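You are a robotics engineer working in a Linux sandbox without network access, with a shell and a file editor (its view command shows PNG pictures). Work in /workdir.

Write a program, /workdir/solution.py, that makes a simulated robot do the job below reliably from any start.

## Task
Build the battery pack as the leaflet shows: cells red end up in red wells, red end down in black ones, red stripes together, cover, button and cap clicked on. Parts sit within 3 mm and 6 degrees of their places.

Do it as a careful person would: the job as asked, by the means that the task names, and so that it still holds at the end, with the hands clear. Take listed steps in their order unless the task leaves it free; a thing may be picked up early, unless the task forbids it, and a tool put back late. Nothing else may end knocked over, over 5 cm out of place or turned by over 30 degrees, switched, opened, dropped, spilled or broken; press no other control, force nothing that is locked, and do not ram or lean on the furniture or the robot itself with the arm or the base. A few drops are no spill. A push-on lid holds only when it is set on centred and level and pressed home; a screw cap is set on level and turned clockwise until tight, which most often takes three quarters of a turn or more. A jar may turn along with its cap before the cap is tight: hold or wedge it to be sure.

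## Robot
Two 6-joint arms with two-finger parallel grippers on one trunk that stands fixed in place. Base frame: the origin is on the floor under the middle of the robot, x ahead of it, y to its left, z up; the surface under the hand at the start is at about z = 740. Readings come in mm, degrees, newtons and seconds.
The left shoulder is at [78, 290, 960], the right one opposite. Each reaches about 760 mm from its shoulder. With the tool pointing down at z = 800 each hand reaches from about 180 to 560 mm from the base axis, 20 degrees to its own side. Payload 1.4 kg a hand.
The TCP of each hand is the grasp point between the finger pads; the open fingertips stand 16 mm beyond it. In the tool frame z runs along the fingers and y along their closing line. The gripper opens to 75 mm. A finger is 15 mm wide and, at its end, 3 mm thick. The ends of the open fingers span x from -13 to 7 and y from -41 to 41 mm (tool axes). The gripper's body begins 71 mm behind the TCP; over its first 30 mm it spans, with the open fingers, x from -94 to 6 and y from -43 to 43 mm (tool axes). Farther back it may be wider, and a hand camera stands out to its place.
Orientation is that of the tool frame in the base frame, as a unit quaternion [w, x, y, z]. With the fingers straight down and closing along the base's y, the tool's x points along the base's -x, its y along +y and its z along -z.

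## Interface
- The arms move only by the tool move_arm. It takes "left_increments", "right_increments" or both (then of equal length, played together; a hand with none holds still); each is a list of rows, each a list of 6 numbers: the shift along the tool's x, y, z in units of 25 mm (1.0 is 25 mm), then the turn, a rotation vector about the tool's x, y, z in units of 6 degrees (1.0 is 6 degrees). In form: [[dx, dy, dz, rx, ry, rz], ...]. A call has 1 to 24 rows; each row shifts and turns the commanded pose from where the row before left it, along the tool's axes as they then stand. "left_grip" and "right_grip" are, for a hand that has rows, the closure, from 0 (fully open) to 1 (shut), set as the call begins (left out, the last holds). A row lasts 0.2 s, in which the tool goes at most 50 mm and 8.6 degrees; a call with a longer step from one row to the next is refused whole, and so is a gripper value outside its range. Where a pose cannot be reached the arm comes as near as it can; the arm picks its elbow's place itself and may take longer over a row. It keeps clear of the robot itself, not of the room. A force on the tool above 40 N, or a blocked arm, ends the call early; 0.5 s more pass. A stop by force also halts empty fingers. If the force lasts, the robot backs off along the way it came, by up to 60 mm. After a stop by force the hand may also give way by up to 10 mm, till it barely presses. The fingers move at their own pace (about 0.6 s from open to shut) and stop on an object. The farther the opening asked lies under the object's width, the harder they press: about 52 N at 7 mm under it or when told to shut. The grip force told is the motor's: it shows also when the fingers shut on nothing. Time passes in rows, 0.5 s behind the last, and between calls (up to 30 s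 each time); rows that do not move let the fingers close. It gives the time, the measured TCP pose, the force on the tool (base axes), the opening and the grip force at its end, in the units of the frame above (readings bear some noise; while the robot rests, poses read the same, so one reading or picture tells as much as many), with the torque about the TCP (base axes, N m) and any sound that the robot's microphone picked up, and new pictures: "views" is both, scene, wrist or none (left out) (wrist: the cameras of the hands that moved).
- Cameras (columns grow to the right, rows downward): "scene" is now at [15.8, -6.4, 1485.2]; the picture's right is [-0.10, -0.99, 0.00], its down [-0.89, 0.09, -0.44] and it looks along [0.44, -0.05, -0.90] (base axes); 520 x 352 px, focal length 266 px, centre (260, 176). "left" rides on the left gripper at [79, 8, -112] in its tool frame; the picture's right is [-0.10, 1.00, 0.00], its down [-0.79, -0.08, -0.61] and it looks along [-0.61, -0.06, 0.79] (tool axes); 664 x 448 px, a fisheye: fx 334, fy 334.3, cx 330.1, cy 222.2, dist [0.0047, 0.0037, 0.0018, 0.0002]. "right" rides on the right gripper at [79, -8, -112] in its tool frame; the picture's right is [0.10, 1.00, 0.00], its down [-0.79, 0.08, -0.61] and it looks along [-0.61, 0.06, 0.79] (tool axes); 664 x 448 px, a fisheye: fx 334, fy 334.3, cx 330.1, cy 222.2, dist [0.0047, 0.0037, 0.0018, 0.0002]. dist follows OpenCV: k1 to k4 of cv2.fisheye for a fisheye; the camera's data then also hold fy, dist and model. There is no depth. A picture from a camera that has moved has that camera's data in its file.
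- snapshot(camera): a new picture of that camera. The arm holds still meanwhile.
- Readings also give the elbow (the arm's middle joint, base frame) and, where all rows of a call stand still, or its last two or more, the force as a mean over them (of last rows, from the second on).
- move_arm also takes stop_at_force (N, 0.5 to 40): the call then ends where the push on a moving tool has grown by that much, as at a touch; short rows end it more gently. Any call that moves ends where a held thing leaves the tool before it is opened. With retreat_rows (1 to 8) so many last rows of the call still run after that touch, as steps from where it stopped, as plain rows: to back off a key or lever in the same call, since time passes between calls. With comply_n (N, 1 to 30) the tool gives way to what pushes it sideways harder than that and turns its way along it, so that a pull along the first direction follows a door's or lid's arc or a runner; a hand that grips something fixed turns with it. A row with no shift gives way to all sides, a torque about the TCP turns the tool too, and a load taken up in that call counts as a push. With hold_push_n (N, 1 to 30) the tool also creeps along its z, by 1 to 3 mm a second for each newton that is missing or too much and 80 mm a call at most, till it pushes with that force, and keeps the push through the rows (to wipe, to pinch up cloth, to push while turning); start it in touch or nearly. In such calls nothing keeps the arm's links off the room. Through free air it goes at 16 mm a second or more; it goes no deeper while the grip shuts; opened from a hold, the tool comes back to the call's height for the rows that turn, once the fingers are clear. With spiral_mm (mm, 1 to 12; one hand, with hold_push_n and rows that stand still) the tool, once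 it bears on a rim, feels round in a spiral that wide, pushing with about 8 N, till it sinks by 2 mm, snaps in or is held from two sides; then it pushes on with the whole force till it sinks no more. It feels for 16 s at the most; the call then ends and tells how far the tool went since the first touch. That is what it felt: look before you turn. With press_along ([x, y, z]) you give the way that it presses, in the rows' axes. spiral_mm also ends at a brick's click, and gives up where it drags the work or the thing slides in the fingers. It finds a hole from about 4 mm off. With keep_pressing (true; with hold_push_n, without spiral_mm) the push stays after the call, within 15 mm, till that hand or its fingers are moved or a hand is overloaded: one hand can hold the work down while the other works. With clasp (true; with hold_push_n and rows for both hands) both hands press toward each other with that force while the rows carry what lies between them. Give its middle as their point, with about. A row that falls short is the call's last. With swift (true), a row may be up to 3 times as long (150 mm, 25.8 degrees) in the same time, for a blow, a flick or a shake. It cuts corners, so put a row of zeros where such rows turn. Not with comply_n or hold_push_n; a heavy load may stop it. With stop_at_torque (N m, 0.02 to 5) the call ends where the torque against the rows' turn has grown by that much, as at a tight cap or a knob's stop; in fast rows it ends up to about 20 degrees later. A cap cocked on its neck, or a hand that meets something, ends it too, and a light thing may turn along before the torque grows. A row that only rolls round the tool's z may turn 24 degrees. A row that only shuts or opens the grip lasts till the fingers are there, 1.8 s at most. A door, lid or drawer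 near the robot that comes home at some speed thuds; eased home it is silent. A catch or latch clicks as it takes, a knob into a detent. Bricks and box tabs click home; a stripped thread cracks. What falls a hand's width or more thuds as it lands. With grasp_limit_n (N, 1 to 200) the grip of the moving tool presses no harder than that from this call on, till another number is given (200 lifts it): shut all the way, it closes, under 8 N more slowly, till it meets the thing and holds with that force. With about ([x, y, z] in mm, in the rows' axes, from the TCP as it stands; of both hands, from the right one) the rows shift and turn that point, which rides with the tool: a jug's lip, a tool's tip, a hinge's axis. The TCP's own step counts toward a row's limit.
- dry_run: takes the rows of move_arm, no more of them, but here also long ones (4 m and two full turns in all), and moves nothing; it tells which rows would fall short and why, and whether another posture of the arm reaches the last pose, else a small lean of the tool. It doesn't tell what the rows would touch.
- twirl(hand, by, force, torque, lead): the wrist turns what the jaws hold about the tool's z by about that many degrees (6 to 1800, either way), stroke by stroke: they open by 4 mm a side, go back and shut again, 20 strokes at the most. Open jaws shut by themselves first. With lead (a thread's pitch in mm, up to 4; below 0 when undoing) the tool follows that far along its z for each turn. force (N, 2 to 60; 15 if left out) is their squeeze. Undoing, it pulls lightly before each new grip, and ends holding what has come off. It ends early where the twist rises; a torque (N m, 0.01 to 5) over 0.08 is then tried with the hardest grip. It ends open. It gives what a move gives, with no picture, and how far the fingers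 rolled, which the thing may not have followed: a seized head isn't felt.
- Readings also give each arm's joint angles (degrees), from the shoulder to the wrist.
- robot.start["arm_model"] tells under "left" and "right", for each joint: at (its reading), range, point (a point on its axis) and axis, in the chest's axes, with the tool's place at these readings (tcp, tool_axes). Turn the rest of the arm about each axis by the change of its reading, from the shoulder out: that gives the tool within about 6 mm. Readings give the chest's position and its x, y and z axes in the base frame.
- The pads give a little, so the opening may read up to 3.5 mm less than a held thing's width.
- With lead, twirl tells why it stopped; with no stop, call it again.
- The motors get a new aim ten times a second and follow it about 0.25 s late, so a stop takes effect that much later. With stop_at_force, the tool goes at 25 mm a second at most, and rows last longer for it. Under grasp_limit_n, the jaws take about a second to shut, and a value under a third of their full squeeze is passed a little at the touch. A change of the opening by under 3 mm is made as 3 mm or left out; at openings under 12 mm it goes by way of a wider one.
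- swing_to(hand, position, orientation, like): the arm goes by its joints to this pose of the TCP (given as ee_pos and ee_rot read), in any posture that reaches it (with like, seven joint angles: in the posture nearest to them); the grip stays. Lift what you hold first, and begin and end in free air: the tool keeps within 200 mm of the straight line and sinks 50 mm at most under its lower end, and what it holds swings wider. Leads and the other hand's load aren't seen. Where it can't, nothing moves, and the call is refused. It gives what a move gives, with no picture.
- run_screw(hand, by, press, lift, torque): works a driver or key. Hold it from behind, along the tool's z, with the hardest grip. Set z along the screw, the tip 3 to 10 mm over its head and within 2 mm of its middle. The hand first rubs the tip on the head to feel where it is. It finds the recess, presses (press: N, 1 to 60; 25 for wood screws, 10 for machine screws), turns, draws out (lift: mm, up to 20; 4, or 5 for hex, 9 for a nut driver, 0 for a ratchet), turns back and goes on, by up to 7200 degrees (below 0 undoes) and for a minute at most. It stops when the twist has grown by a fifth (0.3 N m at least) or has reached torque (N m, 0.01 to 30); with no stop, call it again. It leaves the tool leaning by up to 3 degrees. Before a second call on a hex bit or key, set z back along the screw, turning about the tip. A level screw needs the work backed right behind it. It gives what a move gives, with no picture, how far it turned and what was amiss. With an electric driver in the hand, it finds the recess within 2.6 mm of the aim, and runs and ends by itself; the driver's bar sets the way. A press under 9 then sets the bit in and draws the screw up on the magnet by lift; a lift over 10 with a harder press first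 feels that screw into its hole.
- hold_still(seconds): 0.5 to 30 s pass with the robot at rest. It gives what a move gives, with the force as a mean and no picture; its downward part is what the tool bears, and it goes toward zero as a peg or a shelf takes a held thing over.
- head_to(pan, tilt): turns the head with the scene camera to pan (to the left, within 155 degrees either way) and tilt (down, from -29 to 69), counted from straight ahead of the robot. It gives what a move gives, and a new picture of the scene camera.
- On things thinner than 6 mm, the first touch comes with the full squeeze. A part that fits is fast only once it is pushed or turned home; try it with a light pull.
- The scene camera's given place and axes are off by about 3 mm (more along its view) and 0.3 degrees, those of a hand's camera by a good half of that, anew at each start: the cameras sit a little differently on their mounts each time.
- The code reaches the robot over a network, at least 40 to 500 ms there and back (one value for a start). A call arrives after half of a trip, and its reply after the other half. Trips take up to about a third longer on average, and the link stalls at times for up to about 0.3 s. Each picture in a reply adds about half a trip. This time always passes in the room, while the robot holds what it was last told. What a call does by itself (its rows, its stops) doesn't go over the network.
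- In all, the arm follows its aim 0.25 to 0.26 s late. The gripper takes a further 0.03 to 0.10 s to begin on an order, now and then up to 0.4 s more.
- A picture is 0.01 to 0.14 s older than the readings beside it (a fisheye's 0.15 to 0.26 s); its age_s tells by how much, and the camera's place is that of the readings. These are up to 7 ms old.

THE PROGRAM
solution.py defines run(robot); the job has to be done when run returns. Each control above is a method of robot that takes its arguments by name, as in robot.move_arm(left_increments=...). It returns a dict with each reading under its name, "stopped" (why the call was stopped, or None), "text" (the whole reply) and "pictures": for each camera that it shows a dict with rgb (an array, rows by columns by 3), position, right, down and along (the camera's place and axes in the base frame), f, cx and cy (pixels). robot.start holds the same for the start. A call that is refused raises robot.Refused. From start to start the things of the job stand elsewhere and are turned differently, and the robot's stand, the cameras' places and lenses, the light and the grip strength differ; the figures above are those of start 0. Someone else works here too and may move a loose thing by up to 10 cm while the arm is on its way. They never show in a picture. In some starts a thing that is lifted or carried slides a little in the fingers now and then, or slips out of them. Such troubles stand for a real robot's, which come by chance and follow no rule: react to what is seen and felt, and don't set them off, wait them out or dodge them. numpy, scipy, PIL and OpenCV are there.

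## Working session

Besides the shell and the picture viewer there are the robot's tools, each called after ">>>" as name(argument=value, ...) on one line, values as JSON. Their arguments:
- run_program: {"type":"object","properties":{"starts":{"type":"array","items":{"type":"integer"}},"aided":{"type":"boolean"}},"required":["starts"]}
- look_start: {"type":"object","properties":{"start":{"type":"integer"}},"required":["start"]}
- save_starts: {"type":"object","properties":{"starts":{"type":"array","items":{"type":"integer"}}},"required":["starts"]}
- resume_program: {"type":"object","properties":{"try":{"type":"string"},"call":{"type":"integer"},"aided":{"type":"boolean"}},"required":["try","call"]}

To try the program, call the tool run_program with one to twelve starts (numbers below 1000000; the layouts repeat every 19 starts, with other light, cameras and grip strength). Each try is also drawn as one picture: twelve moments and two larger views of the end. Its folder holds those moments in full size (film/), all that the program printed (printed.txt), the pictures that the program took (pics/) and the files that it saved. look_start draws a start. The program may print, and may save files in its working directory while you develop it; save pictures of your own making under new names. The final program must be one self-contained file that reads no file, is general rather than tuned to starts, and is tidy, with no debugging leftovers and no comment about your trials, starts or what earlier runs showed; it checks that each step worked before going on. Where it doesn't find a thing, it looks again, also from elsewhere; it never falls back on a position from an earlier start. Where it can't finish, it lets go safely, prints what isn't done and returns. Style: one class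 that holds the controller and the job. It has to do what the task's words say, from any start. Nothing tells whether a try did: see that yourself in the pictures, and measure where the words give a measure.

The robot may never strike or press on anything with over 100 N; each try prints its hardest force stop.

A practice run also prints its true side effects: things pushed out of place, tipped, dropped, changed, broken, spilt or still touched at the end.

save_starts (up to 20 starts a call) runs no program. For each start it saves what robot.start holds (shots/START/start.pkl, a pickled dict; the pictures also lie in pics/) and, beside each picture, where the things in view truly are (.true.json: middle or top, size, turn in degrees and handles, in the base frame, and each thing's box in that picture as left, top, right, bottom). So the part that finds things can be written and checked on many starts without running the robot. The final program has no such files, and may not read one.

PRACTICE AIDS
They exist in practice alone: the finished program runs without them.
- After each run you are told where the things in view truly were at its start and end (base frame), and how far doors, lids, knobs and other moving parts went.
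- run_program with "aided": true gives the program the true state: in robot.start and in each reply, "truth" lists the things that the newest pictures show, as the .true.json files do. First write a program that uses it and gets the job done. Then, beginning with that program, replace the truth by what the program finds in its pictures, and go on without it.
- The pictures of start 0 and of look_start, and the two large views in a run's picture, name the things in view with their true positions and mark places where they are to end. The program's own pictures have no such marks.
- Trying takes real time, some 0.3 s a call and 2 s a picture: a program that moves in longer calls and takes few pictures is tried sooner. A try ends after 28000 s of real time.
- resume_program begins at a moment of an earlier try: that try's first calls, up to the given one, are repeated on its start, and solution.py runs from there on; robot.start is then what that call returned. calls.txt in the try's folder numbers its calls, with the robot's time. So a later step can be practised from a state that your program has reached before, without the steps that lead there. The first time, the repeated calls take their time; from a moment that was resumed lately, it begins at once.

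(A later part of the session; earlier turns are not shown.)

```bash
cd /workdir && cat src/h_plan.py
```

```text
# ---------------------------------------------------------------- ways to hold the parts

TIP = FINGER_SECTIONS[0][0]
LEANS = range(-45, 46, 15)
BACK_OFF = 50  # the fingers come and go in a straight line from this far back
THIN, SKEWS = 3, np.array([0, 16, -16, 32, -32])  # the jaws may meet a thin wall askew: it turns as they shut


def grip(T, width, cost, gap):
    """A grasp; held is the tool's pose in the part. A part that rests with `up` on top is met at another pose, and rocks."""
    return Record(held=T, met=T, rocked=T, up=np.zeros(3), width=width, opening=min(width + gap, 75), cost=cost)


def pinches(site, width, bite, leans=LEANS, cost=0.0, gap=14):
    """Grasps that close along the site's y and come down its z, or lean; the tips end `bite` below the site."""
    grasps = []
    for lean in leans:
        beyond = (bite - 6 * abs(np.sin(np.radians(lean)))) / np.cos(np.radians(lean)) if abs(lean) < 40 else bite - 2.5
        grasps += [grip(site @ turn("y", lean) @ POINTING_DOWN @ turn("z", flip) @ shift(z=beyond - TIP),
                        width, cost + (lean / 30) ** 2, gap) for flip in (0, 180)]
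    return grasps


def all_round(middle, long, width, high, bite, cost=1.0):
    """Grasps across the width of a box, at its sides and its corners."""
    grasps = []
    for quarter, (a, b) in enumerate([(long, high), (high, long)] * 2):
        x, z, side = max(a / 2 - bite, 0), max(b / 2 - bite, 0), middle @ turn("y", 90 * quarter)
        grasps += pinches(side @ shift(z=z), width, bite, (-30, 0, 30), cost)
        grasps += pinches(side @ shift(x, 0, z) @ turn("y", 45), width, bite / 1.4, (-10, 0, 10), cost + 1)
    return grasps


def all_ways(middle, size, bite):
    """Grasps of a box across each of its widths that the jaws can span."""
    axes = ((turn("z", 90), (1, 0, 2)), (np.eye(4), (0, 1, 2)), (turn("x", 90), (0, 2, 1)))
    return [grasp for frame, order in axes if size[order[1]] < 62
            for grasp in all_round(middle @ frame, *np.take(size, order), bite)]


def rocking_pinches(rim, width, bite, leans, heel, cost):
    """Pinches of a level wall at its rim by a hand that slants down to it. As the jaws shut, the part rocks up on its heel."""
    grasps = []
    for slant in (15, 30):
        span = (width + bite * np.sin(np.radians(slant))) / np.cos(np.radians(slant))
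        for grasp in pinches(rim @ shift(z=-bite / 2), width, bite / 2, leans, cost + slant / 30, span - width + 11):
            local, grasp.up = inv(rim) @ grasp.held @ shift(3.5), rim[:3, 1]
            grasp.met = rim @ shift(y=-width / 2) @ turn("x", -slant) @ shift(y=span / 2) @ local
            grasp.held = rim @ local @ shift(z=0.1 * slant)
            grasp.rocked = rim @ pose(heel) @ turn("x", -slant) @ inv(rim @ pose(heel)) @ grasp.held
            grasps += [grasp] * int(local[2, 0] < 0.01)
    return grasps


def lying_cover_grasps():
    """On its side the cover is too wide for the jaws. They take a wall at the open end, or what lies beside the window."""
    grasps = []
    for side in (np.eye(4), turn("z", 180)):
        ends = [(x, 2, 26, 1, *spot) for x in (59, -59) for spot in ((20, -14, 11.7), (30, -5, 15), (45, 5, 18))]
        ends += [(-42.75 * side[0, 0], 34.5, 16, -1, *spot) for spot in ((25, -7, 75.5), (35, -5, 70.5), (45, 0, 68))]
        for x, width, gap, inward, lean, y, z in ends:
            corner = side @ shift(x, y, z) @ turn("x", 90 - inward * lean) @ turn("z", 90 * inward)
            grasps.append(grip(corner @ shift(-FINGER_SECTIONS[0][1], 0, -TIP), width, 1.5, gap))
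        grasps += rocking_pinches(side @ shift(-11 * side[0, 0], 21.5, 81), 14, 8, (-30, -15, 0, 15, 30), (0, -50, -81), 1)
        grasps += rocking_pinches(side @ shift(0, 27.5, 0) @ turn("y", 180), 2, 14, (-40, -20, 0, 20, 40), (0, -56, -81), 2)
    return grasps


def describe(part, name, symmetry, grasps, usual=(), odd=(), lookalikes=()):
    """Adds what the finder and the planner know of a part. Its rests are upright, the usual others, and odd ones."""
    part.name, part.grasps, part.turns = name, grasps, turn("z", np.arange(symmetry) * 360 / symmetry)
    part.rests, part.odd_rests, part.lookalikes = [np.eye(4), *usual], list(odd), [np.eye(4), *lookalikes]
    part.skews = SKEWS[:1 + 4 * any(grasp.width < THIN for grasp in grasps)]


FLIPPED, SIDES, ENDS = turn("x", 180), turn("x", np.array([90, -90])), turn("y", np.array([90, -90]))
describe(CRADLE, "cradle", 2, [g for x in (0, -21.5, 21.5) for g in pinches(shift(x, 0, 19.5), 48, 5, cost=abs(x) / 40)]
         + [g for y in (-10.75, 10.75) for g in pinches(shift(31.5, y, 22) @ turn("z", 90), 49.3, 4, (10, 20, 30), 4, 10.5)
            + pinches(shift(31.5, y, 22) @ turn("z", -90), 49.3, 4, (10, 20, 30), 4, 10.5) if g.held[2, 0] < 0]
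         + all_ways(shift(z=12.3), (112, 48, 24.6), 6), odd=(FLIPPED, SIDES[0], ENDS[0]))
describe(CELL, "cell", 24, [g for end in (shift(z=59.5), shift(z=5.5) @ FLIPPED) for g in pinches(end, 18, 5.5, range(0, 31, 15))]
         + [g for end in (shift(z=57), shift(z=8) @ FLIPPED) for g in pinches(end, 18, 4.5, (45, 55))]
         + pinches(shift(z=32.5) @ ENDS[0], 18, 4.5, (-30, -15, 0, 15, 30), 1)
         + pinches(shift(z=32.5) @ SIDES[0], 65, 4.5, (0,), 3), usual=(FLIPPED, SIDES[0]))
describe(CARRIER, "contact carrier", 1, [g for x in (0, 22) for g in pinches(shift(x, 0, 6.5), 47.6, 4, cost=x / 40)]
         + [g for x, y in PINS for s in (1, -1) for a in range(0, 180, 30)
            for g in pinches(shift(x, s * y, 20.5) @ turn("z", a), 5.2, 5, (-30, 0, 30), 5)]
         + all_round(shift(z=5.3), 112, 47.6, 10.7, 4.5), odd=(FLIPPED, *SIDES, *ENDS))
for bar, bar_name in ((NARROW_BAR, "narrow bus bar"), (WIDE_BAR, "wide bus bar")):
    describe(bar, bar_name, 2, pinches(shift(z=8), 1.2, 4.5), lookalikes=[turn("z", 90)] * (bar is WIDE_BAR))
describe(CIRCUIT, "circuit board", 1, [g for a in (0, 90) for g in pinches(shift(-11, 0, 11.5) @ turn("z", a), 25.3, 5.5)],
         odd=(FLIPPED,))
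describe(COVER, "cover", 1, [g for x in (0, -25, 25) for g in pinches(shift(x, 0, 68), 57, 10, cost=abs(x) / 40, gap=18)]
         + all_round(shift(z=40.5), 120, 57, 81, 13) + lying_cover_grasps(), usual=SIDES, odd=(FLIPPED, *ENDS),
         lookalikes=[shift(z=81) @ FLIPPED])
describe(BUTTON, "button", 2, pinches(shift(z=11.5), 23.9, 4) + pinches(shift(z=11.5) @ turn("z", 90), 16.1, 4)
         + all_ways(shift(z=7.7), (16.1, 23.9, 15.5), 4), odd=(SIDES[0],))
describe(CAP, "cap", 4, pinches(shift(z=9), 34, 3.7) + all_ways(shift(z=6.3), (34, 34, 12.7), 4), odd=(SIDES[0],))


def seat(part, base, x=0.0, y=0.0, z=0.0, rise=15.0, drop=0.0, press=None, flipped=False):
    """A part's place in the pack: what it sits on, how far it must rise to come free, may drop, and where it is pressed."""
    return Record(part=part, base=base, place=shift(x, y, z + 65 * flipped) @ turn("x", 180 * flipped), rise=rise, drop=drop,
                  press=press)


TRAY_SEAT = seat(TRAY, None)
SEATS = [seat(CRADLE, TRAY, z=2.9, rise=11.3),
         *(seat(CELL, CRADLE, x, y, 4.8, rise=22.7, drop=13, flipped=not red) for x, y, red in WELLS),
         seat(CARRIER, CRADLE, z=61.6, rise=8.2),
         *(seat(bar, CARRIER, x, z=72.3, rise=2.6) for bar, x in ((NARROW_BAR, -43), (WIDE_BAR, -10.75), (WIDE_BAR, 32.25))),
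         seat(CIRCUIT, CARRIER, z=86.3, rise=4),
         seat(COVER, TRAY, z=15.2, rise=76, press=(17, 0, 81)),
         seat(BUTTON, COVER, 42.4, z=97.2, rise=5, press=(0, 0, 15.5)),
         seat(CAP, COVER, -11, z=96.7, rise=10, press=(0, 0, 12.7))]


# ---------------------------------------------------------------- choosing hands, grasps and stops

STOP_COST = 7.0
HOVER = 14.0


def free_spots(bench, things, radius, count=12):
    """Well spread places on the board with most room round them."""
    half = np.divide(BOARD_SIZE, 2) - 0.75 * radius - 8
    grid = np.stack(np.meshgrid(np.arange(-half[0], half[0], 12), np.arange(-half[1], half[1], 12)), -1).reshape(-1, 2)
    points = apply(bench, np.c_[grid + BOARD_MIDDLE, np.zeros(len(grid))])
    others = [t for t in things if t.model not in FLOORS]
    room = distance_to(points + 10 * UP, others, radius + 60) - radius
    room -= np.maximum(0, abs(points[:, 1]) - 250) / 4 + abs(points[:, 0] - 370) / 30
    spots = []
    while len(spots) < count and room.max() > -0.3 * radius - 5:
        spots.append(points[room.argmax()])
        room[length(points - spots[-1]) < 60] = -np.inf
    return spots


def resting_places(shape, spots):
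    """The ways to set a part down at some spots, with how unwelcome each is."""
    places, costs = [], []
    for k, rest in enumerate(shape.rests + shape.odd_rests):
        corners = apply(rest, shape.corners)
        low, size = corners.min(0), np.ptp(corners, axis=0)
        upright = abs(rest[2, 2]) > 0.9
        for yaw in range(0, 360 // len(shape.turns) if upright else 360, 20):
            places += [pose(spot) @ turn("z", yaw) @ pose(-low - size * (0.5, 0.5, 0)) @ rest for spot in spots]
            costs += [0.5 * size[2] / size[:2].min() + 2 * (k >= len(shape.rests)) + 6 * (shape is CELL and not upright)] * len(spots)
    return np.reshape(places, (-1, 4, 4)), np.array(costs)


def posture_cost(hand, calibration, tools, rise):
    """How awkward it is to come to tool poses in a straight line, and to rise from them; infinite out of reach."""
    stages = np.stack([tools, tools @ shift(z=-BACK_OFF), pose(np.multiply.outer(rise, UP)) @ tools])
    q = joints_for(hand, inv(shoulder_error(hand, calibration)) @ stages) - calibration[6:12]
    left = range_left(q).min(0)
    cost = 3 * np.exp(-left / 5) + ((q[0, ..., 4] - 90) / 45) ** 2 + (q[0, ..., 5] / 110) ** 2
    return np.where(left > 3, cost, np.inf)


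def crowding_cost(tools, opening, things, least):
    """How near the open hand comes to things on its straight way to tool poses; infinite where it would touch."""
    floor = [t for t in things if t.model in FLOORS]
    stages, cloud = tools[:, None] @ shift(z=-np.array([0, 15, BACK_OFF])), hand_cloud(opening)
    room = clearance(stages, cloud, [t for t in things if t.model not in FLOORS], 14).min(1)
    floor_room = clearance(tools, cloud, floor, 14)
    return np.where((room > least) & (floor_room > 0), 8 * np.exp(-(room - least) / 3) + 2 * np.exp(-floor_room / 2), np.inf)


def askew(tools, skew):
    """Tool poses turned about the upright line through the fingertips."""
    tips = tools @ shift(z=TIP - 3)
    return moved(tips, np.multiply.outer(skew, np.eye(6)[5])) @ shift(z=3 - TIP)


def stages(grasp, rest, skew=0):
    """The tool's poses at a resting part, with the jaws open and with them shut."""
    rocks = rest[2, :3] @ grasp.up > 0.7
    return askew(rest @ np.array([grasp.met, grasp.rocked] if rocks else [grasp.held] * 2), skew)


def plan_moves(part, goal, things, bench, calibrations, barred):
    """The cheapest chain of moves that brings a loose part to its seat, or None.

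    Each move names a hand, a grasp and the part's pose as it is taken and as it is let go; between two moves the
    part rests on the board. Costs for each place (0 the start, 1 the seat, then the stops), way round, hand and
    grasp are spread by value iteration, and the room at a place is only checked once a chain uses it. barred lists
    tool poses that have failed.
    """
    shape, grasps = part.model, part.model.grasps
    held, met, up, own = (np.array([getattr(g, name) for g in grasps]) for name in ("held", "met", "up", "cost"))
    thin = np.array([g.width < THIN and g.met is g.held for g in grasps])
    turns, skews = np.tile(shape.turns, (len(shape.skews), 1, 1)), shape.skews.repeat(len(shape.turns))
    stops, stop_costs = resting_places(shape, free_spots(bench, things, np.hypot(*shape.high[:2])))
    start = part.pose @ turn("z", (shape is CELL) * heading(part.pose[2]))
    places = np.vstack([[start, goal.pose], stops])
    rises = np.r_[25, goal.rise + HOVER, np.full(len(stops), 25)]
    costs = np.full((len(places), len(turns), 2, len(grasps)), np.inf)
    outline = np.array([[apply(T, hand_cloud(g.opening)[OUTLINE, :3]) for g, T in zip(grasps, some)] for some in (held, met)])
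    checked = np.zeros((len(places), len(grasps)), bool)

    def tools_at(place, way, grasp):
        rests = places[place] @ turns[way]
        rocks = (rests[:, 2, :3] * up[grasp]).sum(-1) > 0.7
        return askew(rests @ np.where(rocks[:, None, None], met[grasp], held[grasp]), skews[way])

    def weigh(some):
        ups = (places[some, None] @ turns)[..., 2, :]
        lowest = (np.einsum("ptc,kgnc->kptgn", ups[..., :3], outline) - hand_cloud(0)[OUTLINE, 3]).min(-1).max(0) + ups[..., 3:]
        place, way, grasp = np.nonzero((lowest > bench[2, 3] - BOARD_HEIGHT * (some < 2)[:, None, None])
                                       & ((skews == 0)[:, None] | (some == 0)[:, None, None] & thin))
        tools = tools_at(some[place], way, grasp)
        for h, hand in enumerate(HANDS):
            cost = posture_cost(hand, calibrations[hand], tools, rises[some[place]]) + own[grasp] / 2 + abs(skews[way]) / 8
            for tool in (tool for name, tool in barred if name == hand):
                cost += 6 * (length(twist_between(tools, tool) / [15, 15, 15, 12, 12, 12]) < 1)
            costs[some[place], way, h, grasp] = cost

    def check(place, grasp):
        ways, checked[place, grasp] = np.flatnonzero(np.isfinite(costs[place, :, :, grasp]).any(1)), True
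        if len(ways):
            tools = tools_at(place, ways, grasp)
            opening, least = (grasps[grasp].width + 8, -1) if place == 1 else (grasps[grasp].opening, 1.5)
            poses = tools @ inv(held[grasp]) if place == 0 else places[place]
            room = clearance(poses, part_cloud(shape, np.eye(4)), [t for t in things if t.model not in FLOORS])
            cramped = room < (10 if place > 1 else np.where(skews[ways] == 0, -np.inf, 3))
            costs[place, ways, :, grasp] += np.where(cramped, np.inf, crowding_cost(tools, opening, things, least))[:, None]

    def cheapest():
        best, to_go, chains = costs.min(1), np.r_[np.inf, 0, np.full(len(stops), np.inf)], []
        for _ in range(4):
            holding = best + to_go[:, None, None]
            taking = (best + holding.min(0)).reshape(len(places), -1)
            chains.append((holding.argmin(0), taking.argmin(1), taking[0].min()))
            to_go = np.r_[np.inf, np.inf, taking[2:].min(1) + STOP_COST + stop_costs]
        count = int(np.argmin([total for _, _, total in chains]))
        place, chain = 0, []
        for target, choice, _ in chains[count::-1]:
            h, grasp = divmod(choice[place], len(grasps))
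            chain.append((place, target[h, grasp], h, grasp))
            place = target[h, grasp]
        return chain, chains[count][2]

    weigh(np.arange(2))
    with_stops = False
    while True:
        chain, total = cheapest()
        fresh = {(place, grasp) for *ends, _, grasp in chain for place in ends if not checked[place, grasp]}
        if np.isfinite(total) and fresh:
            for entry in fresh:
                check(*entry)
        elif total > STOP_COST + 3 and len(stops) and not with_stops:
            with_stops = True
            for some in np.array_split(np.arange(2, len(places)), 1 + costs.size // 30000):
                weigh(some)
        else:
            break
    moves = []
    for first, last, h, grasp in chain if np.isfinite(total) else ():
        taken, left = costs[[first, last], :, h, grasp].argmin(1)
        moves.append(Record(hand=HANDS[h], grasp=grasps[grasp], seats=last == 1, cost=total, skew=skews[taken],
                            taken=places[first] @ turns[taken], left=places[last] @ turns[left]))
    return moves or None
```

```bash
cd /workdir && cat src/k_robot.py
```

```text
# ---------------------------------------------------------------- the controller

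UNMODELLED = spread(0.6, 0.6, 0.6, 0.2, 0.2, 0.2)
PARKED = np.array([-25.0, -22, 122, 78, 90, -25])
PADS = (0, 0, TIP - 4)  # where the fingers bear on a part
CIRCLE = np.array([(np.cos(a), np.sin(a), 0) for a in np.radians(np.arange(0, 360, 60))])
WIGGLE = np.vstack([2 * CIRCLE, 3.5 * CIRCLE, np.zeros(3)]) - 4 * UP  # forces that work a part into its seat
OFFSETS = np.vstack([np.zeros((2, 3)), 1.5 * CIRCLE[::2], 2.5 * CIRCLE[1::2]])  # where to aim, try by try


class Setback(Exception):
    """A step has failed; it may be tried in another way."""


class Stuck(Exception):
    """The job cannot go on."""


class PackBuilder:
    def __init__(self, robot):
        self.robot, self.reading = robot, robot.start
        self.arms = {hand: Record(command=self.read_pose(hand), calibration=UNCALIBRATED, sightings=[], nudge=np.eye(4),
                                  cov=np.diag(CALIBRATION_SIGMA ** 2), held=None, parked=False, gain=np.ones(3, np.float32),
                                  mount=inv(self.read_pose(hand)) @ make_view(robot.start["pictures"][hand]).pose)
                     for hand in HANDS}
        self.bench, self.fixtures, self.furniture, self.pack, self.loose = None, None, [], [], []
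        self.barred, self.clicks = [], 0

    # ------------------------------------------------------------ readings

    def read_pose(self, hand):
        w, *vector = self.reading[hand + "_ee_rot"]
        return pose(self.reading[hand + "_ee_pos"], Rotation.from_quat([*vector, w]).as_matrix())

    def joints(self, hand):
        return joints_for(hand, self.read_pose(hand))

    def opening(self, hand):
        return max(0.0, self.reading[hand + "_width"])

    def tool(self, hand):
        """The true pose of the tool."""
        return true_tool(hand, self.arms[hand].calibration, self.joints(hand)) @ self.arms[hand].nudge

    def joints_to(self, hand, tool):
        return readings_for(hand, self.arms[hand].calibration, tool @ inv(self.arms[hand].nudge))

    def things(self, *but):
        return [t for t in self.furniture + self.pack + self.loose if t not in but]

    def obstacles(self, *but):
        return self.things(*but) + [self.fixtures]

    # ------------------------------------------------------------ moving

    def play(self, commands, opening=None, look=False):
        """Sends joint angles, one set for each row, to one hand or both. Tells whether all rows ran."""
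        rows = {}
        for hand, joints in commands.items():
            last, rows[hand] = self.arms[hand].command, []
            for T in tool_at(hand, joints):
                for step in line_between(last, T, 48, 8.3):
                    rows[hand].append((twist_between(np.eye(4), inv(last) @ step) / np.repeat([25, 6], 3), step))
                    last = step
        count = max(map(len, rows.values())) + 2 * look
        for first in range(0, count, 24):
            order = {"views": "wrist" if look and first + 24 >= count else "none"}
            for hand, all_rows in rows.items():
                some = (all_rows + [(np.zeros(6), all_rows[-1][1])] * count)[first:min(first + 24, count)]
                order[hand + "_increments"] = [row.round(6).tolist() for row, _ in some]
                self.arms[hand].command = some[-1][1]
                if opening is not None:
                    order[hand + "_grip"] = float(np.clip(1 - opening / 75, 0, 1))
            self.reading = self.robot.move_arm(**order)
            self.clicks += "click" in self.reading["text"]
            if self.reading["stopped"]:
                for hand in commands:
                    self.anchor(hand)
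                return False
        return True

    def anchor(self, hand):
        """Makes the arm's present pose its commanded one."""
        self.arms[hand].command = self.read_pose(hand)
        try:
            self.reading = self.robot.swing_to(hand=hand, position=self.reading[hand + "_ee_pos"],
                                               orientation=self.reading[hand + "_ee_rot"],
                                               like=self.reading[hand + "_joint angles"])
        except self.robot.Refused:
            pass

    def follow(self, hand, joints, opening=None, look=False):
        """Leads the joints through the given angles, each ahead of its friction."""
        leads = [np.clip((joints_for(hand, self.arms[hand].command) - self.joints(hand)) / FRICTION, -1, 1)]
        for change in np.diff(np.vstack([self.joints(hand), joints]), axis=0):
            leads.append(np.clip(leads[-1] + change / 0.08, -1, 1))
        self.arms[hand].parked = False
        return self.play({hand: joints + FRICTION * leads[1:]}, opening, look)

    def glide(self, hand, *tools, step=8, opening=None, look=False):
        """Moves the tool in straight lines through the given poses."""
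        poses = [line_between(a, b, step, step / 2) for a, b in zip((self.tool(hand), *tools), tools)]
        return self.follow(hand, self.joints_to(hand, np.vstack(poses)), opening, look)

    def push(self, hand, forces, look=False):
        """Bears on what the fingers touch with one force for each row, by commanding the soft joints beyond it."""
        q = self.joints(hand)
        frames = joint_frames(hand, q)
        beyond = np.degrees(torques(hand, frames, apply(frames[-1], PADS), forces) / STIFFNESS)
        return self.play({hand: q + beyond}, look=look)

    def set_jaws(self, hand, opening):
        self.play({hand: joints_for(hand, self.arms[hand].command)[None]}, opening)

    def cloud(self, hand, opening=None):
        held = self.arms[hand].held
        cloud = hand_cloud(max(self.opening(hand), opening or 0))
        return cloud if held is None else np.vstack([cloud, part_cloud(held.model, held.in_tool)])

    def travel(self, hand, joints, opening=None, look=False):
        """Goes through free air to the given joint angles, with the other arm out of the way."""
        other = HANDS[hand == "left"]
        if not self.arms[other].parked and joints is not PARKED:
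            self.park(other)
        for _ in range(3):
            path = find_path(hand, self.arms[hand].calibration, self.joints(hand), joints,
                             self.cloud(hand, opening), self.obstacles())
            if self.follow(hand, paced(path), opening, look):
                if length(tool_at(hand, joints)[:3, 3] - self.read_pose(hand)[:3, 3]) < 12:
                    return True
                self.anchor(hand)
            self.feel_grip(hand)
        return False

    def go_to(self, hand, tool, opening=None):
        """Travels to a tool pose and looks."""
        if not self.travel(hand, self.joints_to(hand, tool), opening, look=True):
            raise Setback("the arm did not get there")
        return self.look(hand)

    def park(self, hand):
        self.travel(hand, PARKED)
        self.arms[hand].parked = True

    # ------------------------------------------------------------ looking

    def picture(self, hand):
        pictures = self.reading["pictures"]
        return pictures.pop(hand) if hand in pictures else self.robot.snapshot(camera=hand)["pictures"][hand]

    def find_mount(self, hand, picture):
        """The fingers in the picture tell how the camera sits on the hand."""
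        arm, (*fingers, palm) = self.arms[hand], hand_things(np.eye(4), self.opening(hand))
        cov = spread(0.9, 0.9, 3, 0.03, 0.03, 0.03, axes=arm.mount)
        fit = fit_camera(make_view(picture, arm.mount), fingers, [palm], cov, reaches=(10, 6, 3))
        arm.mount = fit.pose if fit.support > 0.5 else arm.mount

    def look(self, hand):
        """A picture of the hand's camera. It tells the camera's true pose, and how a part lies in the fingers."""
        arm, q = self.arms[hand], self.joints(hand)
        self.feel_grip(hand)
        view = make_view(self.picture(hand), self.tool(hand) @ arm.mount)
        view.blockers, view.gain = hand_things(self.tool(hand), self.opening(hand)), arm.gain
        if arm.held:
            self.see_grip(hand, view)
        view = from_elsewhere(view, true_tool(hand, arm.calibration, q) @ arm.mount)
        motion = camera_motion(hand, arm.calibration, q, arm.mount)
        marks = [self.bench, *self.pack]
        fit = find_camera(view, marks, self.things(*marks), motion @ arm.cov @ motion.T + UNMODELLED)
        if fit.support > 0.55 and fit.count > 30:
            weight = np.linalg.inv(np.linalg.inv(fit.information + 1e-6 * np.eye(6)) + UNMODELLED)
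            arm.sightings.append(Record(q=q, camera=fit.pose, weight=weight))
            arm.calibration, arm.cov = calibrate(hand, arm.calibration, arm.sightings, arm.mount)
            view = from_elsewhere(view, fit.pose)
        arm.nudge = inv(true_tool(hand, arm.calibration, q)) @ view.pose @ inv(arm.mount)
        balance(view, self.things())
        arm.gain = view.gain
        return view

    def feel_grip(self, hand):
        """The jaws close further when a part slips out."""
        held = self.arms[hand].held
        if held and self.opening(hand) < held.grasp.width - 4.5:
            self.arms[hand].held = None
            raise Setback(f"the {held.model.name} slipped out")

    def see_grip(self, hand, view):
        """Measures the held part's pose in the fingers: it stays as it was unless the picture clearly says otherwise."""
        held, tool, others = self.arms[hand].held, self.tool(hand), self.things()
        part = thing(held.model, tool @ held.in_tool)
        lever = apply(part.pose, part.model.middle) - apply(tool, PADS)
        fit = None
        for scale in (held.doubt, 1.5, 4):
            cov = spread(scale, 0.3 * scale, scale, 0.6 * scale, 2.2 * scale, 0.6 * scale, axes=tool, lever=lever)
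            trial = fit_things([part], [view], others, cov, scale > 0.5, (4, 3, 2))
            fit = trial if fit is None or trial.support > fit.support + 0.07 else fit
            if fit.support > 0.72:
                break
        held.support, held.seen = fit.support, presence(thing(held.model, fit.pose), view, others)
        if held.grasp.width < 4.5 and fit.support < 0.6 and held.seen < 0.4:
            self.arms[hand].held = None
            raise Setback(f"the {held.model.name} is not in the fingers")
        if fit.support > 0.45:
            held.in_tool, held.doubt = inv(tool) @ fit.pose, 0.08
        view.blockers.append(thing(held.model, tool @ held.in_tool))

    def refit(self, part, view, cov):
        """Measures a part's pose anew. Tells whether the picture shows it there."""
        others = self.things(part)
        fit = fit_things([part], [view], others, cov, True, (4, 3, 2))
        shown = fit.support > 0.5 and not presence(thing(part.model, fit.pose), view, others) < 0.55
        part.pose = fit.pose if shown else part.pose
        return shown

    def look_at(self, point, distance=300, hands=HANDS, unlike=()):
        """A picture of a point from where a hand gets easily, and not from where the given views were taken."""
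        options = []
        for hand in hands:
            tools, cost = viewpoints(hand, self.arms[hand].mount, point, distance)
            q, eyes = self.joints_to(hand, tools), apply(tools, self.arms[hand].mount[:3, 3])
            cost = cost + np.maximum(0, -SIDE[hand] * point[1] / 40) + 2 * self.arms[hand].parked
            for view in unlike:
                cost += 12 * np.exp(-(angle_between(eyes - point, view.pose[:3, 3] - point) / 20) ** 2)
            options += [(cost[k], hand, tools[k], q[k]) for k in np.flatnonzero(range_left(q) > 4)]
        for _, hand, tool, q in sorted(options, key=lambda option: option[0]):
            if clearance(tool, hand_cloud(0), self.obstacles()) > 25 and self.travel(hand, q, opening=0, look=True):
                return self.look(hand)
        return None

    # ------------------------------------------------------------ finding

    def find_furniture(self):
        """With both arms aside, the head camera finds the bench and the leaflet."""
        for hand in HANDS:
            self.find_mount(hand, self.reading["pictures"].pop(hand))
        self.play({hand: np.linspace(self.joints(hand), PARKED, 9)[1:] for hand in HANDS})
        for hand in HANDS:
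            self.anchor(hand)
            self.arms[hand].parked = True
        for pan, tilt in ((0, 62), (15, 55), (-15, 55), (0, 68), (0, 45)):
            self.reading = self.robot.head_to(pan=pan, tilt=tilt)
            view = make_view(self.reading["pictures"]["scene"])
            fit = find_bench(view, 740 + BOARD_HEIGHT)
            if fit.support > 0.6:
                break
        else:
            raise Stuck("the bench is not to be seen")
        self.bench, self.fixtures = thing(BENCH, fit.pose), thing(FIXTURES, fit.pose)
        self.pack = [thing(TRAY, fit.pose, seat=TRAY_SEAT, way_round=np.eye(4))]
        self.furniture = [self.bench, thing(LEAFLET, find_leaflet(view, fit.pose).pose),
                          *(thing(shape, fit.pose) for shape in (GROUND, STAND, SURROUNDINGS))]

    def missing(self):
        """The models of the parts whose whereabouts are not known."""
        wanted = [seat.part for seat in SEATS]
        for t in self.pack[1:] + self.loose + [arm.held for arm in self.arms.values() if arm.held]:
            wanted.remove(t.model)
        return wanted

    def gone(self, views, within=330):
        """The loose parts that the views show to be no longer where they were."""
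        def shares(part):
            near = [view for view in views if length(view.pose[:3, 3] - part.pose[:3, 3]) < within]
            return [share for share in (presence(part, view, self.things(part)) for view in near) if share >= 0]

        return [part for part in self.loose if np.mean(shares(part) or 1) < 0.45]

    def search(self, views):
        """Forgets the parts that are gone and looks in the views for the missing ones, the large ones first."""
        gone = self.gone(views, 450)
        self.loose = [part for part in self.loose if part not in gone]
        for group, any_rest in (((COVER, CIRCUIT), False), ((COVER, CIRCUIT, CRADLE, CELL), False),
                                (None, False), (None, False), (None, True)):
            wanted = [shape for shape in self.missing() if group is None or shape in group]
            self.loose += find_parts(wanted, views, self.things(), self.bench.pose, any_rest) if wanted else []

    def search_near(self, point):
        views = []
        while self.missing() and len(views) < 4:
            view = self.look_at(point * (1, 1, 0) + UP * self.bench.pose[2, 3], unlike=views)
            if view is None:
                break
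            views.append(view)
            if len(views) > 1:
                self.search(views)

    def search_everywhere(self):
        """Pictures of the whole bench, each half by the hand on its side."""
        spots = ((70, -70), (110, -170), (280, -170), (430, -130), (380, 50), (230, 60), (60, 60))
        views = [self.look_at(apply(self.bench.pose, (-SIDE[hand] * x, y, 0)), hands=[hand]) for hand in HANDS for x, y in spots]
        self.search([view for view in views if view])
```

```bash
cd /workdir && cat src/l_job.py dev/log.py dev/full.py dev/snap.py; cat body.py; cat lg.sh
```

```text
    # ------------------------------------------------------------ taking and setting down

    def take(self, part, move):
        """Grasps a loose part and lifts it."""
        hand, grasp, part.pose = move.hand, move.grasp, move.taken
        met, _ = stages(grasp, part.pose, move.skew)
        self.barred.append((hand, met))
        view = self.go_to(hand, met @ shift(z=-BACK_OFF), grasp.opening)
        for back, cov in ((20, spread(1.5, 1.5, 0.5, 0.7, 0.7, 2)), (0, spread(0.7, 0.7, 0.3, 0.3, 0.3, 1))):
            gone = [part] * (not self.refit(part, view, cov)) + self.gone([view])
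            if gone:
                self.loose = [t for t in self.loose if t not in gone]
                self.focus = gone[0].pose[:3, 3]
                raise Setback(f"the {gone[0].model.name} is not where it was")
            met, shut = stages(grasp, part.pose, move.skew)
            self.glide(hand, met @ shift(z=-back), step=6 + back / 4, look=back > 0)
            view = self.look(hand) if back else None
        slip = twist_between(np.eye(4), inv(met) @ self.tool(hand)) * (1, 0, 1, 0, 1, 0)
        self.set_jaws(hand, 0)
        if not -4.5 < self.opening(hand) - grasp.width < 2.5:
            self.set_jaws(hand, grasp.opening)
            self.glide(hand, met @ shift(z=-BACK_OFF), step=12)
            raise Setback(f"the jaws missed the {part.model.name}")
        self.loose.remove(part)
        self.arms[hand].held = Record(model=part.model, in_tool=inv(grasp.held @ moved(np.eye(4), slip)), grasp=grasp, doubt=0.8)
        shut = moved(shut, twist_between(met, met @ moved(np.eye(4), slip)))
        self.glide(hand, shut, shift(z=25) @ shut, look=True)
        self.look(hand)
        self.barred.pop()

    def let_go(self, hand, opening):
        """Eases off and opens the jaws."""
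        self.arms[hand].held = None
        self.push(hand, np.zeros((1, 3)))
        self.set_jaws(hand, opening)

    def set_down(self, hand, left):
        """Sets the held part down on the board at a given pose."""
        held = self.arms[hand].held
        met, shut = stages(held.grasp, left)
        rest = shut @ inv(held.grasp.held)
        self.go_to(hand, shift(z=22) @ rest @ inv(held.in_tool))
        self.glide(hand, shift(z=-2.5) @ rest @ inv(held.in_tool), step=5)
        self.let_go(hand, held.grasp.opening)
        met = self.tool(hand) @ inv(shut) @ met
        self.glide(hand, met, met @ shift(z=-BACK_OFF), step=10, look=True)
        part, self.focus = thing(held.model, left), left[:3, 3]
        if not self.refit(part, self.look(hand), spread(3, 3, 0.5, 1, 1, 4)):
            raise Setback(f"the {part.model.name} did not stay as it was set down")
        self.loose.append(part)

    def put_aside(self, hand):
        """Sets the held part down wherever there is room."""
        held = self.arms[hand].held
        spots = free_spots(self.bench.pose, self.obstacles(), np.hypot(*held.model.high[:2]))
        places, costs = resting_places(held.model, spots)
        tools = np.array([stages(held.grasp, place)[0] for place in places]) @ inv(held.in_tool @ held.grasp.held)
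        costs = costs + posture_cost(hand, self.arms[hand].calibration, tools, np.full(len(tools), 25))
        for k in np.argsort(costs)[:np.isfinite(costs).sum()]:
            if np.isfinite(crowding_cost(tools[k, None], held.grasp.opening, self.obstacles(), 1.5)):
                return self.set_down(hand, places[k])
        raise Stuck(f"there is no room to set the {held.model.name} down")

    # ------------------------------------------------------------ putting parts into the pack

    def place_of(self, seat, view=None):
        """Where a seat is now; with a view, after a new measurement of what it sits on."""
        base = next(t for t in self.pack if t.model is seat.base)
        if view and self.refit(base, view, spread(0.7, 0.7, 0.2, 0.1, 0.1, 0.5)):
            frame = base.pose @ inv(base.seat.place @ base.way_round)
            frame = shift(*frame[:2, 3], self.bench.pose[2, 3]) @ turn("z", heading(frame[:3, 0]))
            for t in self.pack:
                t.pose = frame @ t.seat.place @ t.way_round
        return self.pack[0].pose @ seat.place

    def height_over(self, hand, seat):
        """How far the held part's middle is above where it belongs."""
        carried = self.tool(hand) @ self.arms[hand].held.in_tool
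        return (apply(carried, seat.part.middle) - apply(self.place_of(seat), seat.part.middle))[2]

    def lower(self, hand, seat, aim):
        """Lowers the held part toward its seat in short stretches, as far as it goes. Tells whether it is down."""
        height = self.height_over(hand, seat)
        while True:
            goal = max(height - 16, seat.drop - 3)
            self.glide(hand, aim(height - 2), aim(goal), step=3, look=True)
            self.look(hand)
            height = self.height_over(hand, seat)
            if height > goal + 7 or goal <= seat.drop - 3:
                return height < seat.drop + min(0.4 * seat.rise, 3.5)

    def insert(self, seat, move):
        """Works the held part into its seat, lets go, and checks that it sits."""
        hand, held = move.hand, self.arms[move.hand].held
        way_round = inv(shift(z=seat.drop) @ self.place_of(seat)) @ move.left
        offset, self.focus = OFFSETS[0], move.left[:3, 3]

        def aim(height):
            return pose(offset + height * UP) @ self.place_of(seat) @ way_round @ inv(held.in_tool)

        self.place_of(seat, self.go_to(hand, aim(seat.rise + HOVER)))
        for offset in OFFSETS:
            self.glide(hand, aim(seat.rise + 5), step=4, look=True)
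            self.place_of(seat, self.look(hand))
            if self.lower(hand, seat, aim):
                break
            self.push(hand, WIGGLE)
            if self.height_over(hand, seat) < seat.rise - 2 and self.lower(hand, seat, aim):
                break
            self.glide(hand, aim(seat.rise + 10), step=8)
        else:
            self.barred.append((hand, aim(seat.drop)))
            raise Setback(f"the {seat.part.name} does not go in")
        if seat.press:
            self.push(hand, -np.outer([5, 10, 15, 20, 25, 30, 30, 15, 3], UP), look=True)
            self.look(hand)
        self.let_go(hand, held.grasp.width + 8)
        self.glide(hand, self.tool(hand) @ shift(z=-BACK_OFF), step=10, look=True)
        place = self.place_of(seat) @ way_round
        part = thing(seat.part, place, seat=seat, way_round=way_round)
        if not self.refit(part, self.look(hand), spread(1, 1, 2, 1.5, 1.5, 1.5)):
            raise Setback(f"the {seat.part.name} is not to be seen in its place")
        part.pose = place
        self.pack.append(part)

    def plan(self, seat):
        """The part that is easiest to bring to a seat, with its moves."""
        goal = Record(pose=shift(z=seat.drop) @ self.place_of(seat), rise=seat.rise - seat.drop)
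        parts = [t for t in self.loose if t.model is seat.part]
        alike = [t for t in parts if t.pose[2, 2] * goal.pose[2, 2] > 0.5]
        calibrations = {hand: arm.calibration for hand, arm in self.arms.items()}
        plans = [(part, plan_moves(part, goal, self.obstacles(part), self.bench.pose, calibrations, self.barred))
                 for part in alike or parts]
        return min((plan for plan in plans if plan[1]), key=lambda plan: plan[1][0].cost, default=(None, None))

    def recover(self):
        """Empties the hands and finds what is missing."""
        for hand, arm in self.arms.items():
            if arm.held:
                self.put_aside(hand)
        self.search_near(self.focus)
        if self.missing():
            self.search_everywhere()

    def install(self, seat):
        troubled = False
        for _ in range(8):
            try:
                if troubled:
                    self.recover()
                part, moves = self.plan(seat)
                if part is None:
                    raise Setback(f"no {seat.part.name} can be taken")
                self.focus, troubled = part.pose[:3, 3], False
                self.take(part, moves[0])
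                if moves[0].seats:
                    return self.insert(seat, moves[0])
                self.set_down(moves[0].hand, moves[0].left)
            except Setback as setback:
                troubled = True
                print(setback)
        raise Stuck(f"the {seat.part.name} could not be put in its place")

    def build(self):
        self.find_furniture()
        self.search_everywhere()
        self.focus = self.bench.pose[:3, 3]
        for seat in SEATS:
            self.install(seat)
        for hand in HANDS:
            self.park(hand)


def run(robot):
    PackBuilder(robot).build()


# ======== development harness ========
import pickle as _pk, time as _tm, traceback as _tb, io as _io, glob as _gl, os as _os
np.set_printoptions(suppress=True,precision=1,linewidth=220)
_MODELS={k:v for k,v in list(globals().items()) if isinstance(v,Record) and hasattr(v,'solids')}
_MODELS.update({'F%d'%k:v for k,v in FINGERS.items()}); _MODELS['TRAY_SEAT']=TRAY_SEAT
_MODELS.update({'S%d'%k:v for k,v in enumerate(SEATS)})
_NAME={id(v):k for k,v in _MODELS.items()}
class _P(_pk.Pickler):
    def persistent_id(s,o): return _NAME.get(id(o)) if isinstance(o,Record) else None
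    def reducer_override(s,o): return (__import__('types').SimpleNamespace,(),vars(o)) if isinstance(o,Record) else NotImplemented
class _U(_pk.Unpickler):
    def persistent_load(s,k): return _MODELS[k]
    def find_class(s,m,n): return Record if n=='SimpleNamespace' else super().find_class(m,n)
def _dump(o,f,mode='wb'):
    with open(f,mode) as h: _P(h).dump(o)
class _Robot:
    def __init__(s,r,n=0): s.r,s.n,s.start,s.Refused,s.last,s.truth=r,n,r.start,r.Refused,r.start,{}
    def __getattr__(s,name):
        def f(**k):
            out=getattr(s.r,name)(**k); s.n+=1
            if 'clock' in out: s.last=out
            if out.get('stopped'): _log('STOPPED',name,out['stopped'],out['text'][:300])
            if out.get('sound') or 'click' in out['text'] or 'thud' in out['text']: _log('SOUND',out.get('sound'),[l for l in out['text'].split('\n') if 'click' in l or 'thud' in l or 'sound' in l])
            if 'truth' in out: s.truth=out['truth']
            return out
        return f
_LOG=None; _R=None
def _log(*a):
    print('%d %.0fs'%(_R.n,_R.last['clock']),*a,file=_LOG,flush=True)
def _instrument(b):
    G=globals(); fits=[]; last=[None]; pres=[np.nan]
    def wrap(name,after=None,before=None):
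        if not hasattr(b,name): return
        f=getattr(b,name)
        def g(*a,**k):
            c=before(*a,**k) if before else None
            r=f(*a,**k)
            if after: after(r,c,*a,**k)
            return r
        setattr(b,name,g)
    def spy(name,then):
        f=G[name]
        def g(*a,**k):
            r=f(*a,**k); then(r,*a); return r
        G[name]=g
    spy('find_camera',lambda r,*a:fits.append(r)); spy('fit_things',lambda r,*a:last.__setitem__(0,r)); spy('presence',lambda r,*a:pres.__setitem__(0,r))
    def said(s,*a): Exception.__init__(s,*a); _log('SETBACK',*a)
    Setback.__init__=said; Stuck.__init__=said
    def snap(view,tag,things):
        _dump(dict(n=view.n,hand=view.hand,tag=tag,view=Record(**{**vars(view),'rgb':int(view.rgb[::7,::7].sum())}),things=[thing(t.model,t.pose) for t in things],truth=_R.truth),'looks.pkl','ab')
    def look_after(v,c,hand):
        v.n,v.hand=_R.n,hand; arm=b.arms[hand]; f=fits[-1]; msg=''
        if arm.held: msg='held %.2f/%.2f %s'%(arm.held.support,arm.held.seen,twist_between(inv(arm.held.grasp.held),arm.held.in_tool))
        _log('  look',hand[0],'%.2f/%d'%(f.support,f.count),'jump',twist_between(c[0],b.tool(hand))[:3],msg); snap(v,'look',b.things())
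    wrap('look',look_after,lambda hand:(b.tool(hand),_tm.process_time()))
    def refit_after(r,c,part,view,cov,*a):
        _log('  refit',_NAME[id(part.model)],'%.2f/%d/%.2f'%(last[0].support,last[0].count,pres[0]),twist_between(c@pose(part.model.middle),last[0].pose@pose(part.model.middle)),'' if r else 'NOT SHOWN')
        snap(view,'refit',b.things(part)+[thing(part.model,last[0].pose)])
    wrap('refit',refit_after,lambda part,*a:part.pose)
    def force(hand): return np.array(b.reading[hand+'_ft_force']).round().astype(int)
    wrap('glide',lambda r,c,hand,*tools,**k:_log('  glide miss',twist_between(tools[-1],b.tool(hand))[:3],'F',force(hand)))
    wrap('push',lambda r,c,hand,f,**k:_log('  push %.0f N moved'%length(f).max(),twist_between(c,b.tool(hand)),'F',force(hand)) if length(f).max()>0 else None,lambda hand,*a,**k:b.tool(hand))
    def lower_after(r,c,hand,seat,*a):
        T=b.tool(hand)@b.arms[hand].held.in_tool; _log(' lower',r,'height %.1f'%b.height_over(hand,seat),'off',apply(inv(b.pack[0].pose),apply(T,seat.part.middle))[:2]-apply(seat.place,seat.part.middle)[:2])
    wrap('lower',lower_after)
    def play_after(r,c,commands,*a,**k):
        for h,q in commands.items(): _dump(dict(n=_R.n,hand=h,q0=c[h],rows=q,q1=b.joints(h),held=b.arms[h].held is not None),'plays.pkl','ab')
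    wrap('play',play_after,lambda commands,*a,**k:{h:b.joints(h) for h in commands})
    wrap('set_jaws',lambda r,c,hand,o:_log('  jaws %.1f -> %.1f, %.0f N'%(o,b.reading[hand+'_width'],b.reading[hand+'_finger_force'])))
    wrap('travel',lambda r,c,hand,*a,**k:_log('  TRAVEL FAILED',hand) if not r else None)
    wrap('take',None,lambda part,m:_log('TAKE',part.model.name,m.hand,'grasp',part.model.grasps.index(m.grasp),'w',m.grasp.width,'skew',m.skew,'seats',m.seats,'cost %.1f'%m.cost,apply(inv(b.bench.pose),part.pose[:3,3])))
    wrap('set_down',None,lambda hand,left:_log('SET DOWN',apply(inv(b.bench.pose),left[:3,3]),left[2,:3]))
    wrap('insert',None,lambda seat,m:_log('INSERT',SEATS.index(seat)))
    wrap('search',lambda r,c,*a:_log('search: missing',[m.name for m in b.missing()],'cpu %.0f'%(_tm.process_time()-c)),lambda *a:_tm.process_time())
    def save(seat):
        _dump(dict(n=_R.n,**{k:v for k,v in vars(b).items() if not callable(v) and k not in ('robot','reading')}),'state%d.pkl'%SEATS.index(seat))
        _log('== seat',SEATS.index(seat),seat.part.name)
    wrap('install',None,save)
def _begin(robot,state=None):
    global _LOG,_R
    _LOG=open('log.txt','w'); S=_U(open(state,'rb')).load() if state else None
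    _R=_Robot(robot,S['n'] if S else 0)
    if S:
        b=PackBuilder.__new__(PackBuilder); b.robot,b.reading=_R,robot.start; vars(b).update(S)
    else: b=PackBuilder(_R)
    _instrument(b); return b
def _report(b):
    _log('END with',len(b.pack)-1,'parts')
def run(robot):
    b=_begin(robot)
    try: b.build()
    except Exception: _log(_tb.format_exc()); print(_tb.format_exc()[-600:])
    _report(b)
def run(robot):
    b=_begin(robot); T=open('texts.txt','w')
    try:
        b.find_furniture()
        rng=np.random.default_rng(int(abs(robot.start['left_ee_pos'][0])*10)); out=[]
        for i in range(130):
            hand=HANDS[i%2]; s=SIDE[hand]
            while True:
                p=np.array([rng.uniform(300,380),s*rng.uniform(-180,520),rng.uniform(750,900)])
                out_h=heading(p-np.multiply(SHOULDER,(1,s,1)))
                A=pose(p)@turn('z',out_h+rng.uniform(-100,100))@turn('y',-rng.uniform(-35,55))@turn('x',rng.normal()*10)@POINTING_DOWN
                way=unit(np.array([-1,rng.normal()*.3,0])); poses=pose(np.outer(np.arange(22)*11,way))@A
                if (range_left(joints_for(hand,poses[:14]))>1).all(): break
            q0,q1=b.joints(hand),joints_for(hand,A); mid=tool_at(hand,np.array([q0+(0,25,-25,0,0,0),(q0+q1)/2+(0,0,-15,0,0,0)]))
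            seq=[b.arms[hand].command,*mid,*poses]
            rows=[(twist_between(np.eye(4),inv(a)@c)/np.repeat([25,6],3)).tolist() for a,c in zip(seq,seq[1:])]
            try: r=robot.dry_run(**{hand+'_increments':rows}); txt=r['text']
            except robot.Refused as e: txt='REFUSED %s'%e
            out.append((hand,np.array(seq[1:]),txt))
        _pk.dump(out,open('dry.pkl','wb'))
        b.search_everywhere(); b.focus=b.bench.pose[:3,3]
        push=b.push
        def slow(hand,forces,look=False):
            if length(forces).max()<29: return push(hand,forces,look)
            q=b.joints(hand); frames=joint_frames(hand,q); T0=b.tool(hand)
            for F in (6,12,18,24,30,34,3):
                f=-np.outer([F]*3,UP) if F>3 else -np.outer([25,15,3],UP)
                b.play({hand:q+np.degrees(torques(hand,frames,apply(frames[-1],PADS),f)/STIFFNESS)},look=True)
                r=b.reading; print(_R.n,F,r['text'],file=T,flush=True); b.look(hand)
                _log('   press',F,'F',r[hand+'_ft_force'],twist_between(T0,b.tool(hand)),[k for k in r if 'left' not in k and 'right' not in k])
                if r['stopped']: break
            b.play({hand:q[None]},look=True)
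        b.push=slow
        for seat in SEATS[16:]: b.install(seat)
    except Exception: _log(_tb.format_exc()); print(_tb.format_exc()[-300:])
    _report(b)
from lib import *
import re
B=[];FREE=[]
for s in (0,5,3,2):
    for h,P,t in pickle.load(open(f'runs/015_start{s}/dry.pkl','rb')):
        m=re.search(r'\(row (\d+): the arm would meet[^;]*; short by ([\d.]+) mm and ([\d.]+)',t)
        q=joints_for(h,P)
        if m and int(m.group(1))>3:
            k=int(m.group(1))-1; d=unit(P[3,:3,3]-P[2,:3,3]); T=pose(-d*float(m.group(2)))@P[k]
            B.append(joints_for(h,T)); FREE+=list(q[2:k])
        elif 'every' in t: FREE+=list(q[2:])
B=np.array(B); FREE=np.array(FREE)   # joint angles are mirrored: treat all as left
if __name__=='__main__':
    print(len(B),len(FREE)); F=joint_frames('left',B); ims=[]
    for name,p in (('cam',apply(F[-1],(86,0,-121))),('tcp',apply(F[-1],(0,0,0))),('wrist',F[4][:,:3,3]),('palmback',apply(F[-1],(-85,0,-85)))):
        for ax,off in ((1,300),(2,-600)):
            im=np.full((340,800 if ax==1 else 500,3),255,'u1')
            for g in range(0,900,100): cv2.line(im,(g,0),(g,340),(210,210,210)); cv2.line(im,(0,339-g),(900,339-g),(210,210,210))
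            for a in p:
                c=cv2.applyColorMap(np.uint8([[np.clip((a[2]-740)/330 if ax==1 else (a[1]+250)/800,0,1)*255]]),cv2.COLORMAP_JET)[0,0].tolist()
                cv2.circle(im,(int(a[ax]+off),int(339-a[0])),3,c,-1)
            cv2.putText(im,name+' x vs '+'xyz'[ax]+' from %d'%-off,(3,14),0,.5,(0,0,0)); ims.append(im)
    cv2.imwrite('v/a.png',np.vstack([np.hstack(ims[i:i+2]) for i in (0,2,4)]))
#!/bin/bash
# lg.sh RUN START [from-seat] : main events
f=$(ls -d runs/$(printf %03d $1)_start$2)/log.txt
sed -n "/== seat ${3:-0} /,\$p" $f | grep -E "TAKE|lower|push|press|SOUND|SETB|STOP|SET D|search|NOT|FAIL|END|Error|jaws 0" | cut -c1-170 | sed 's/  */ /g'
```

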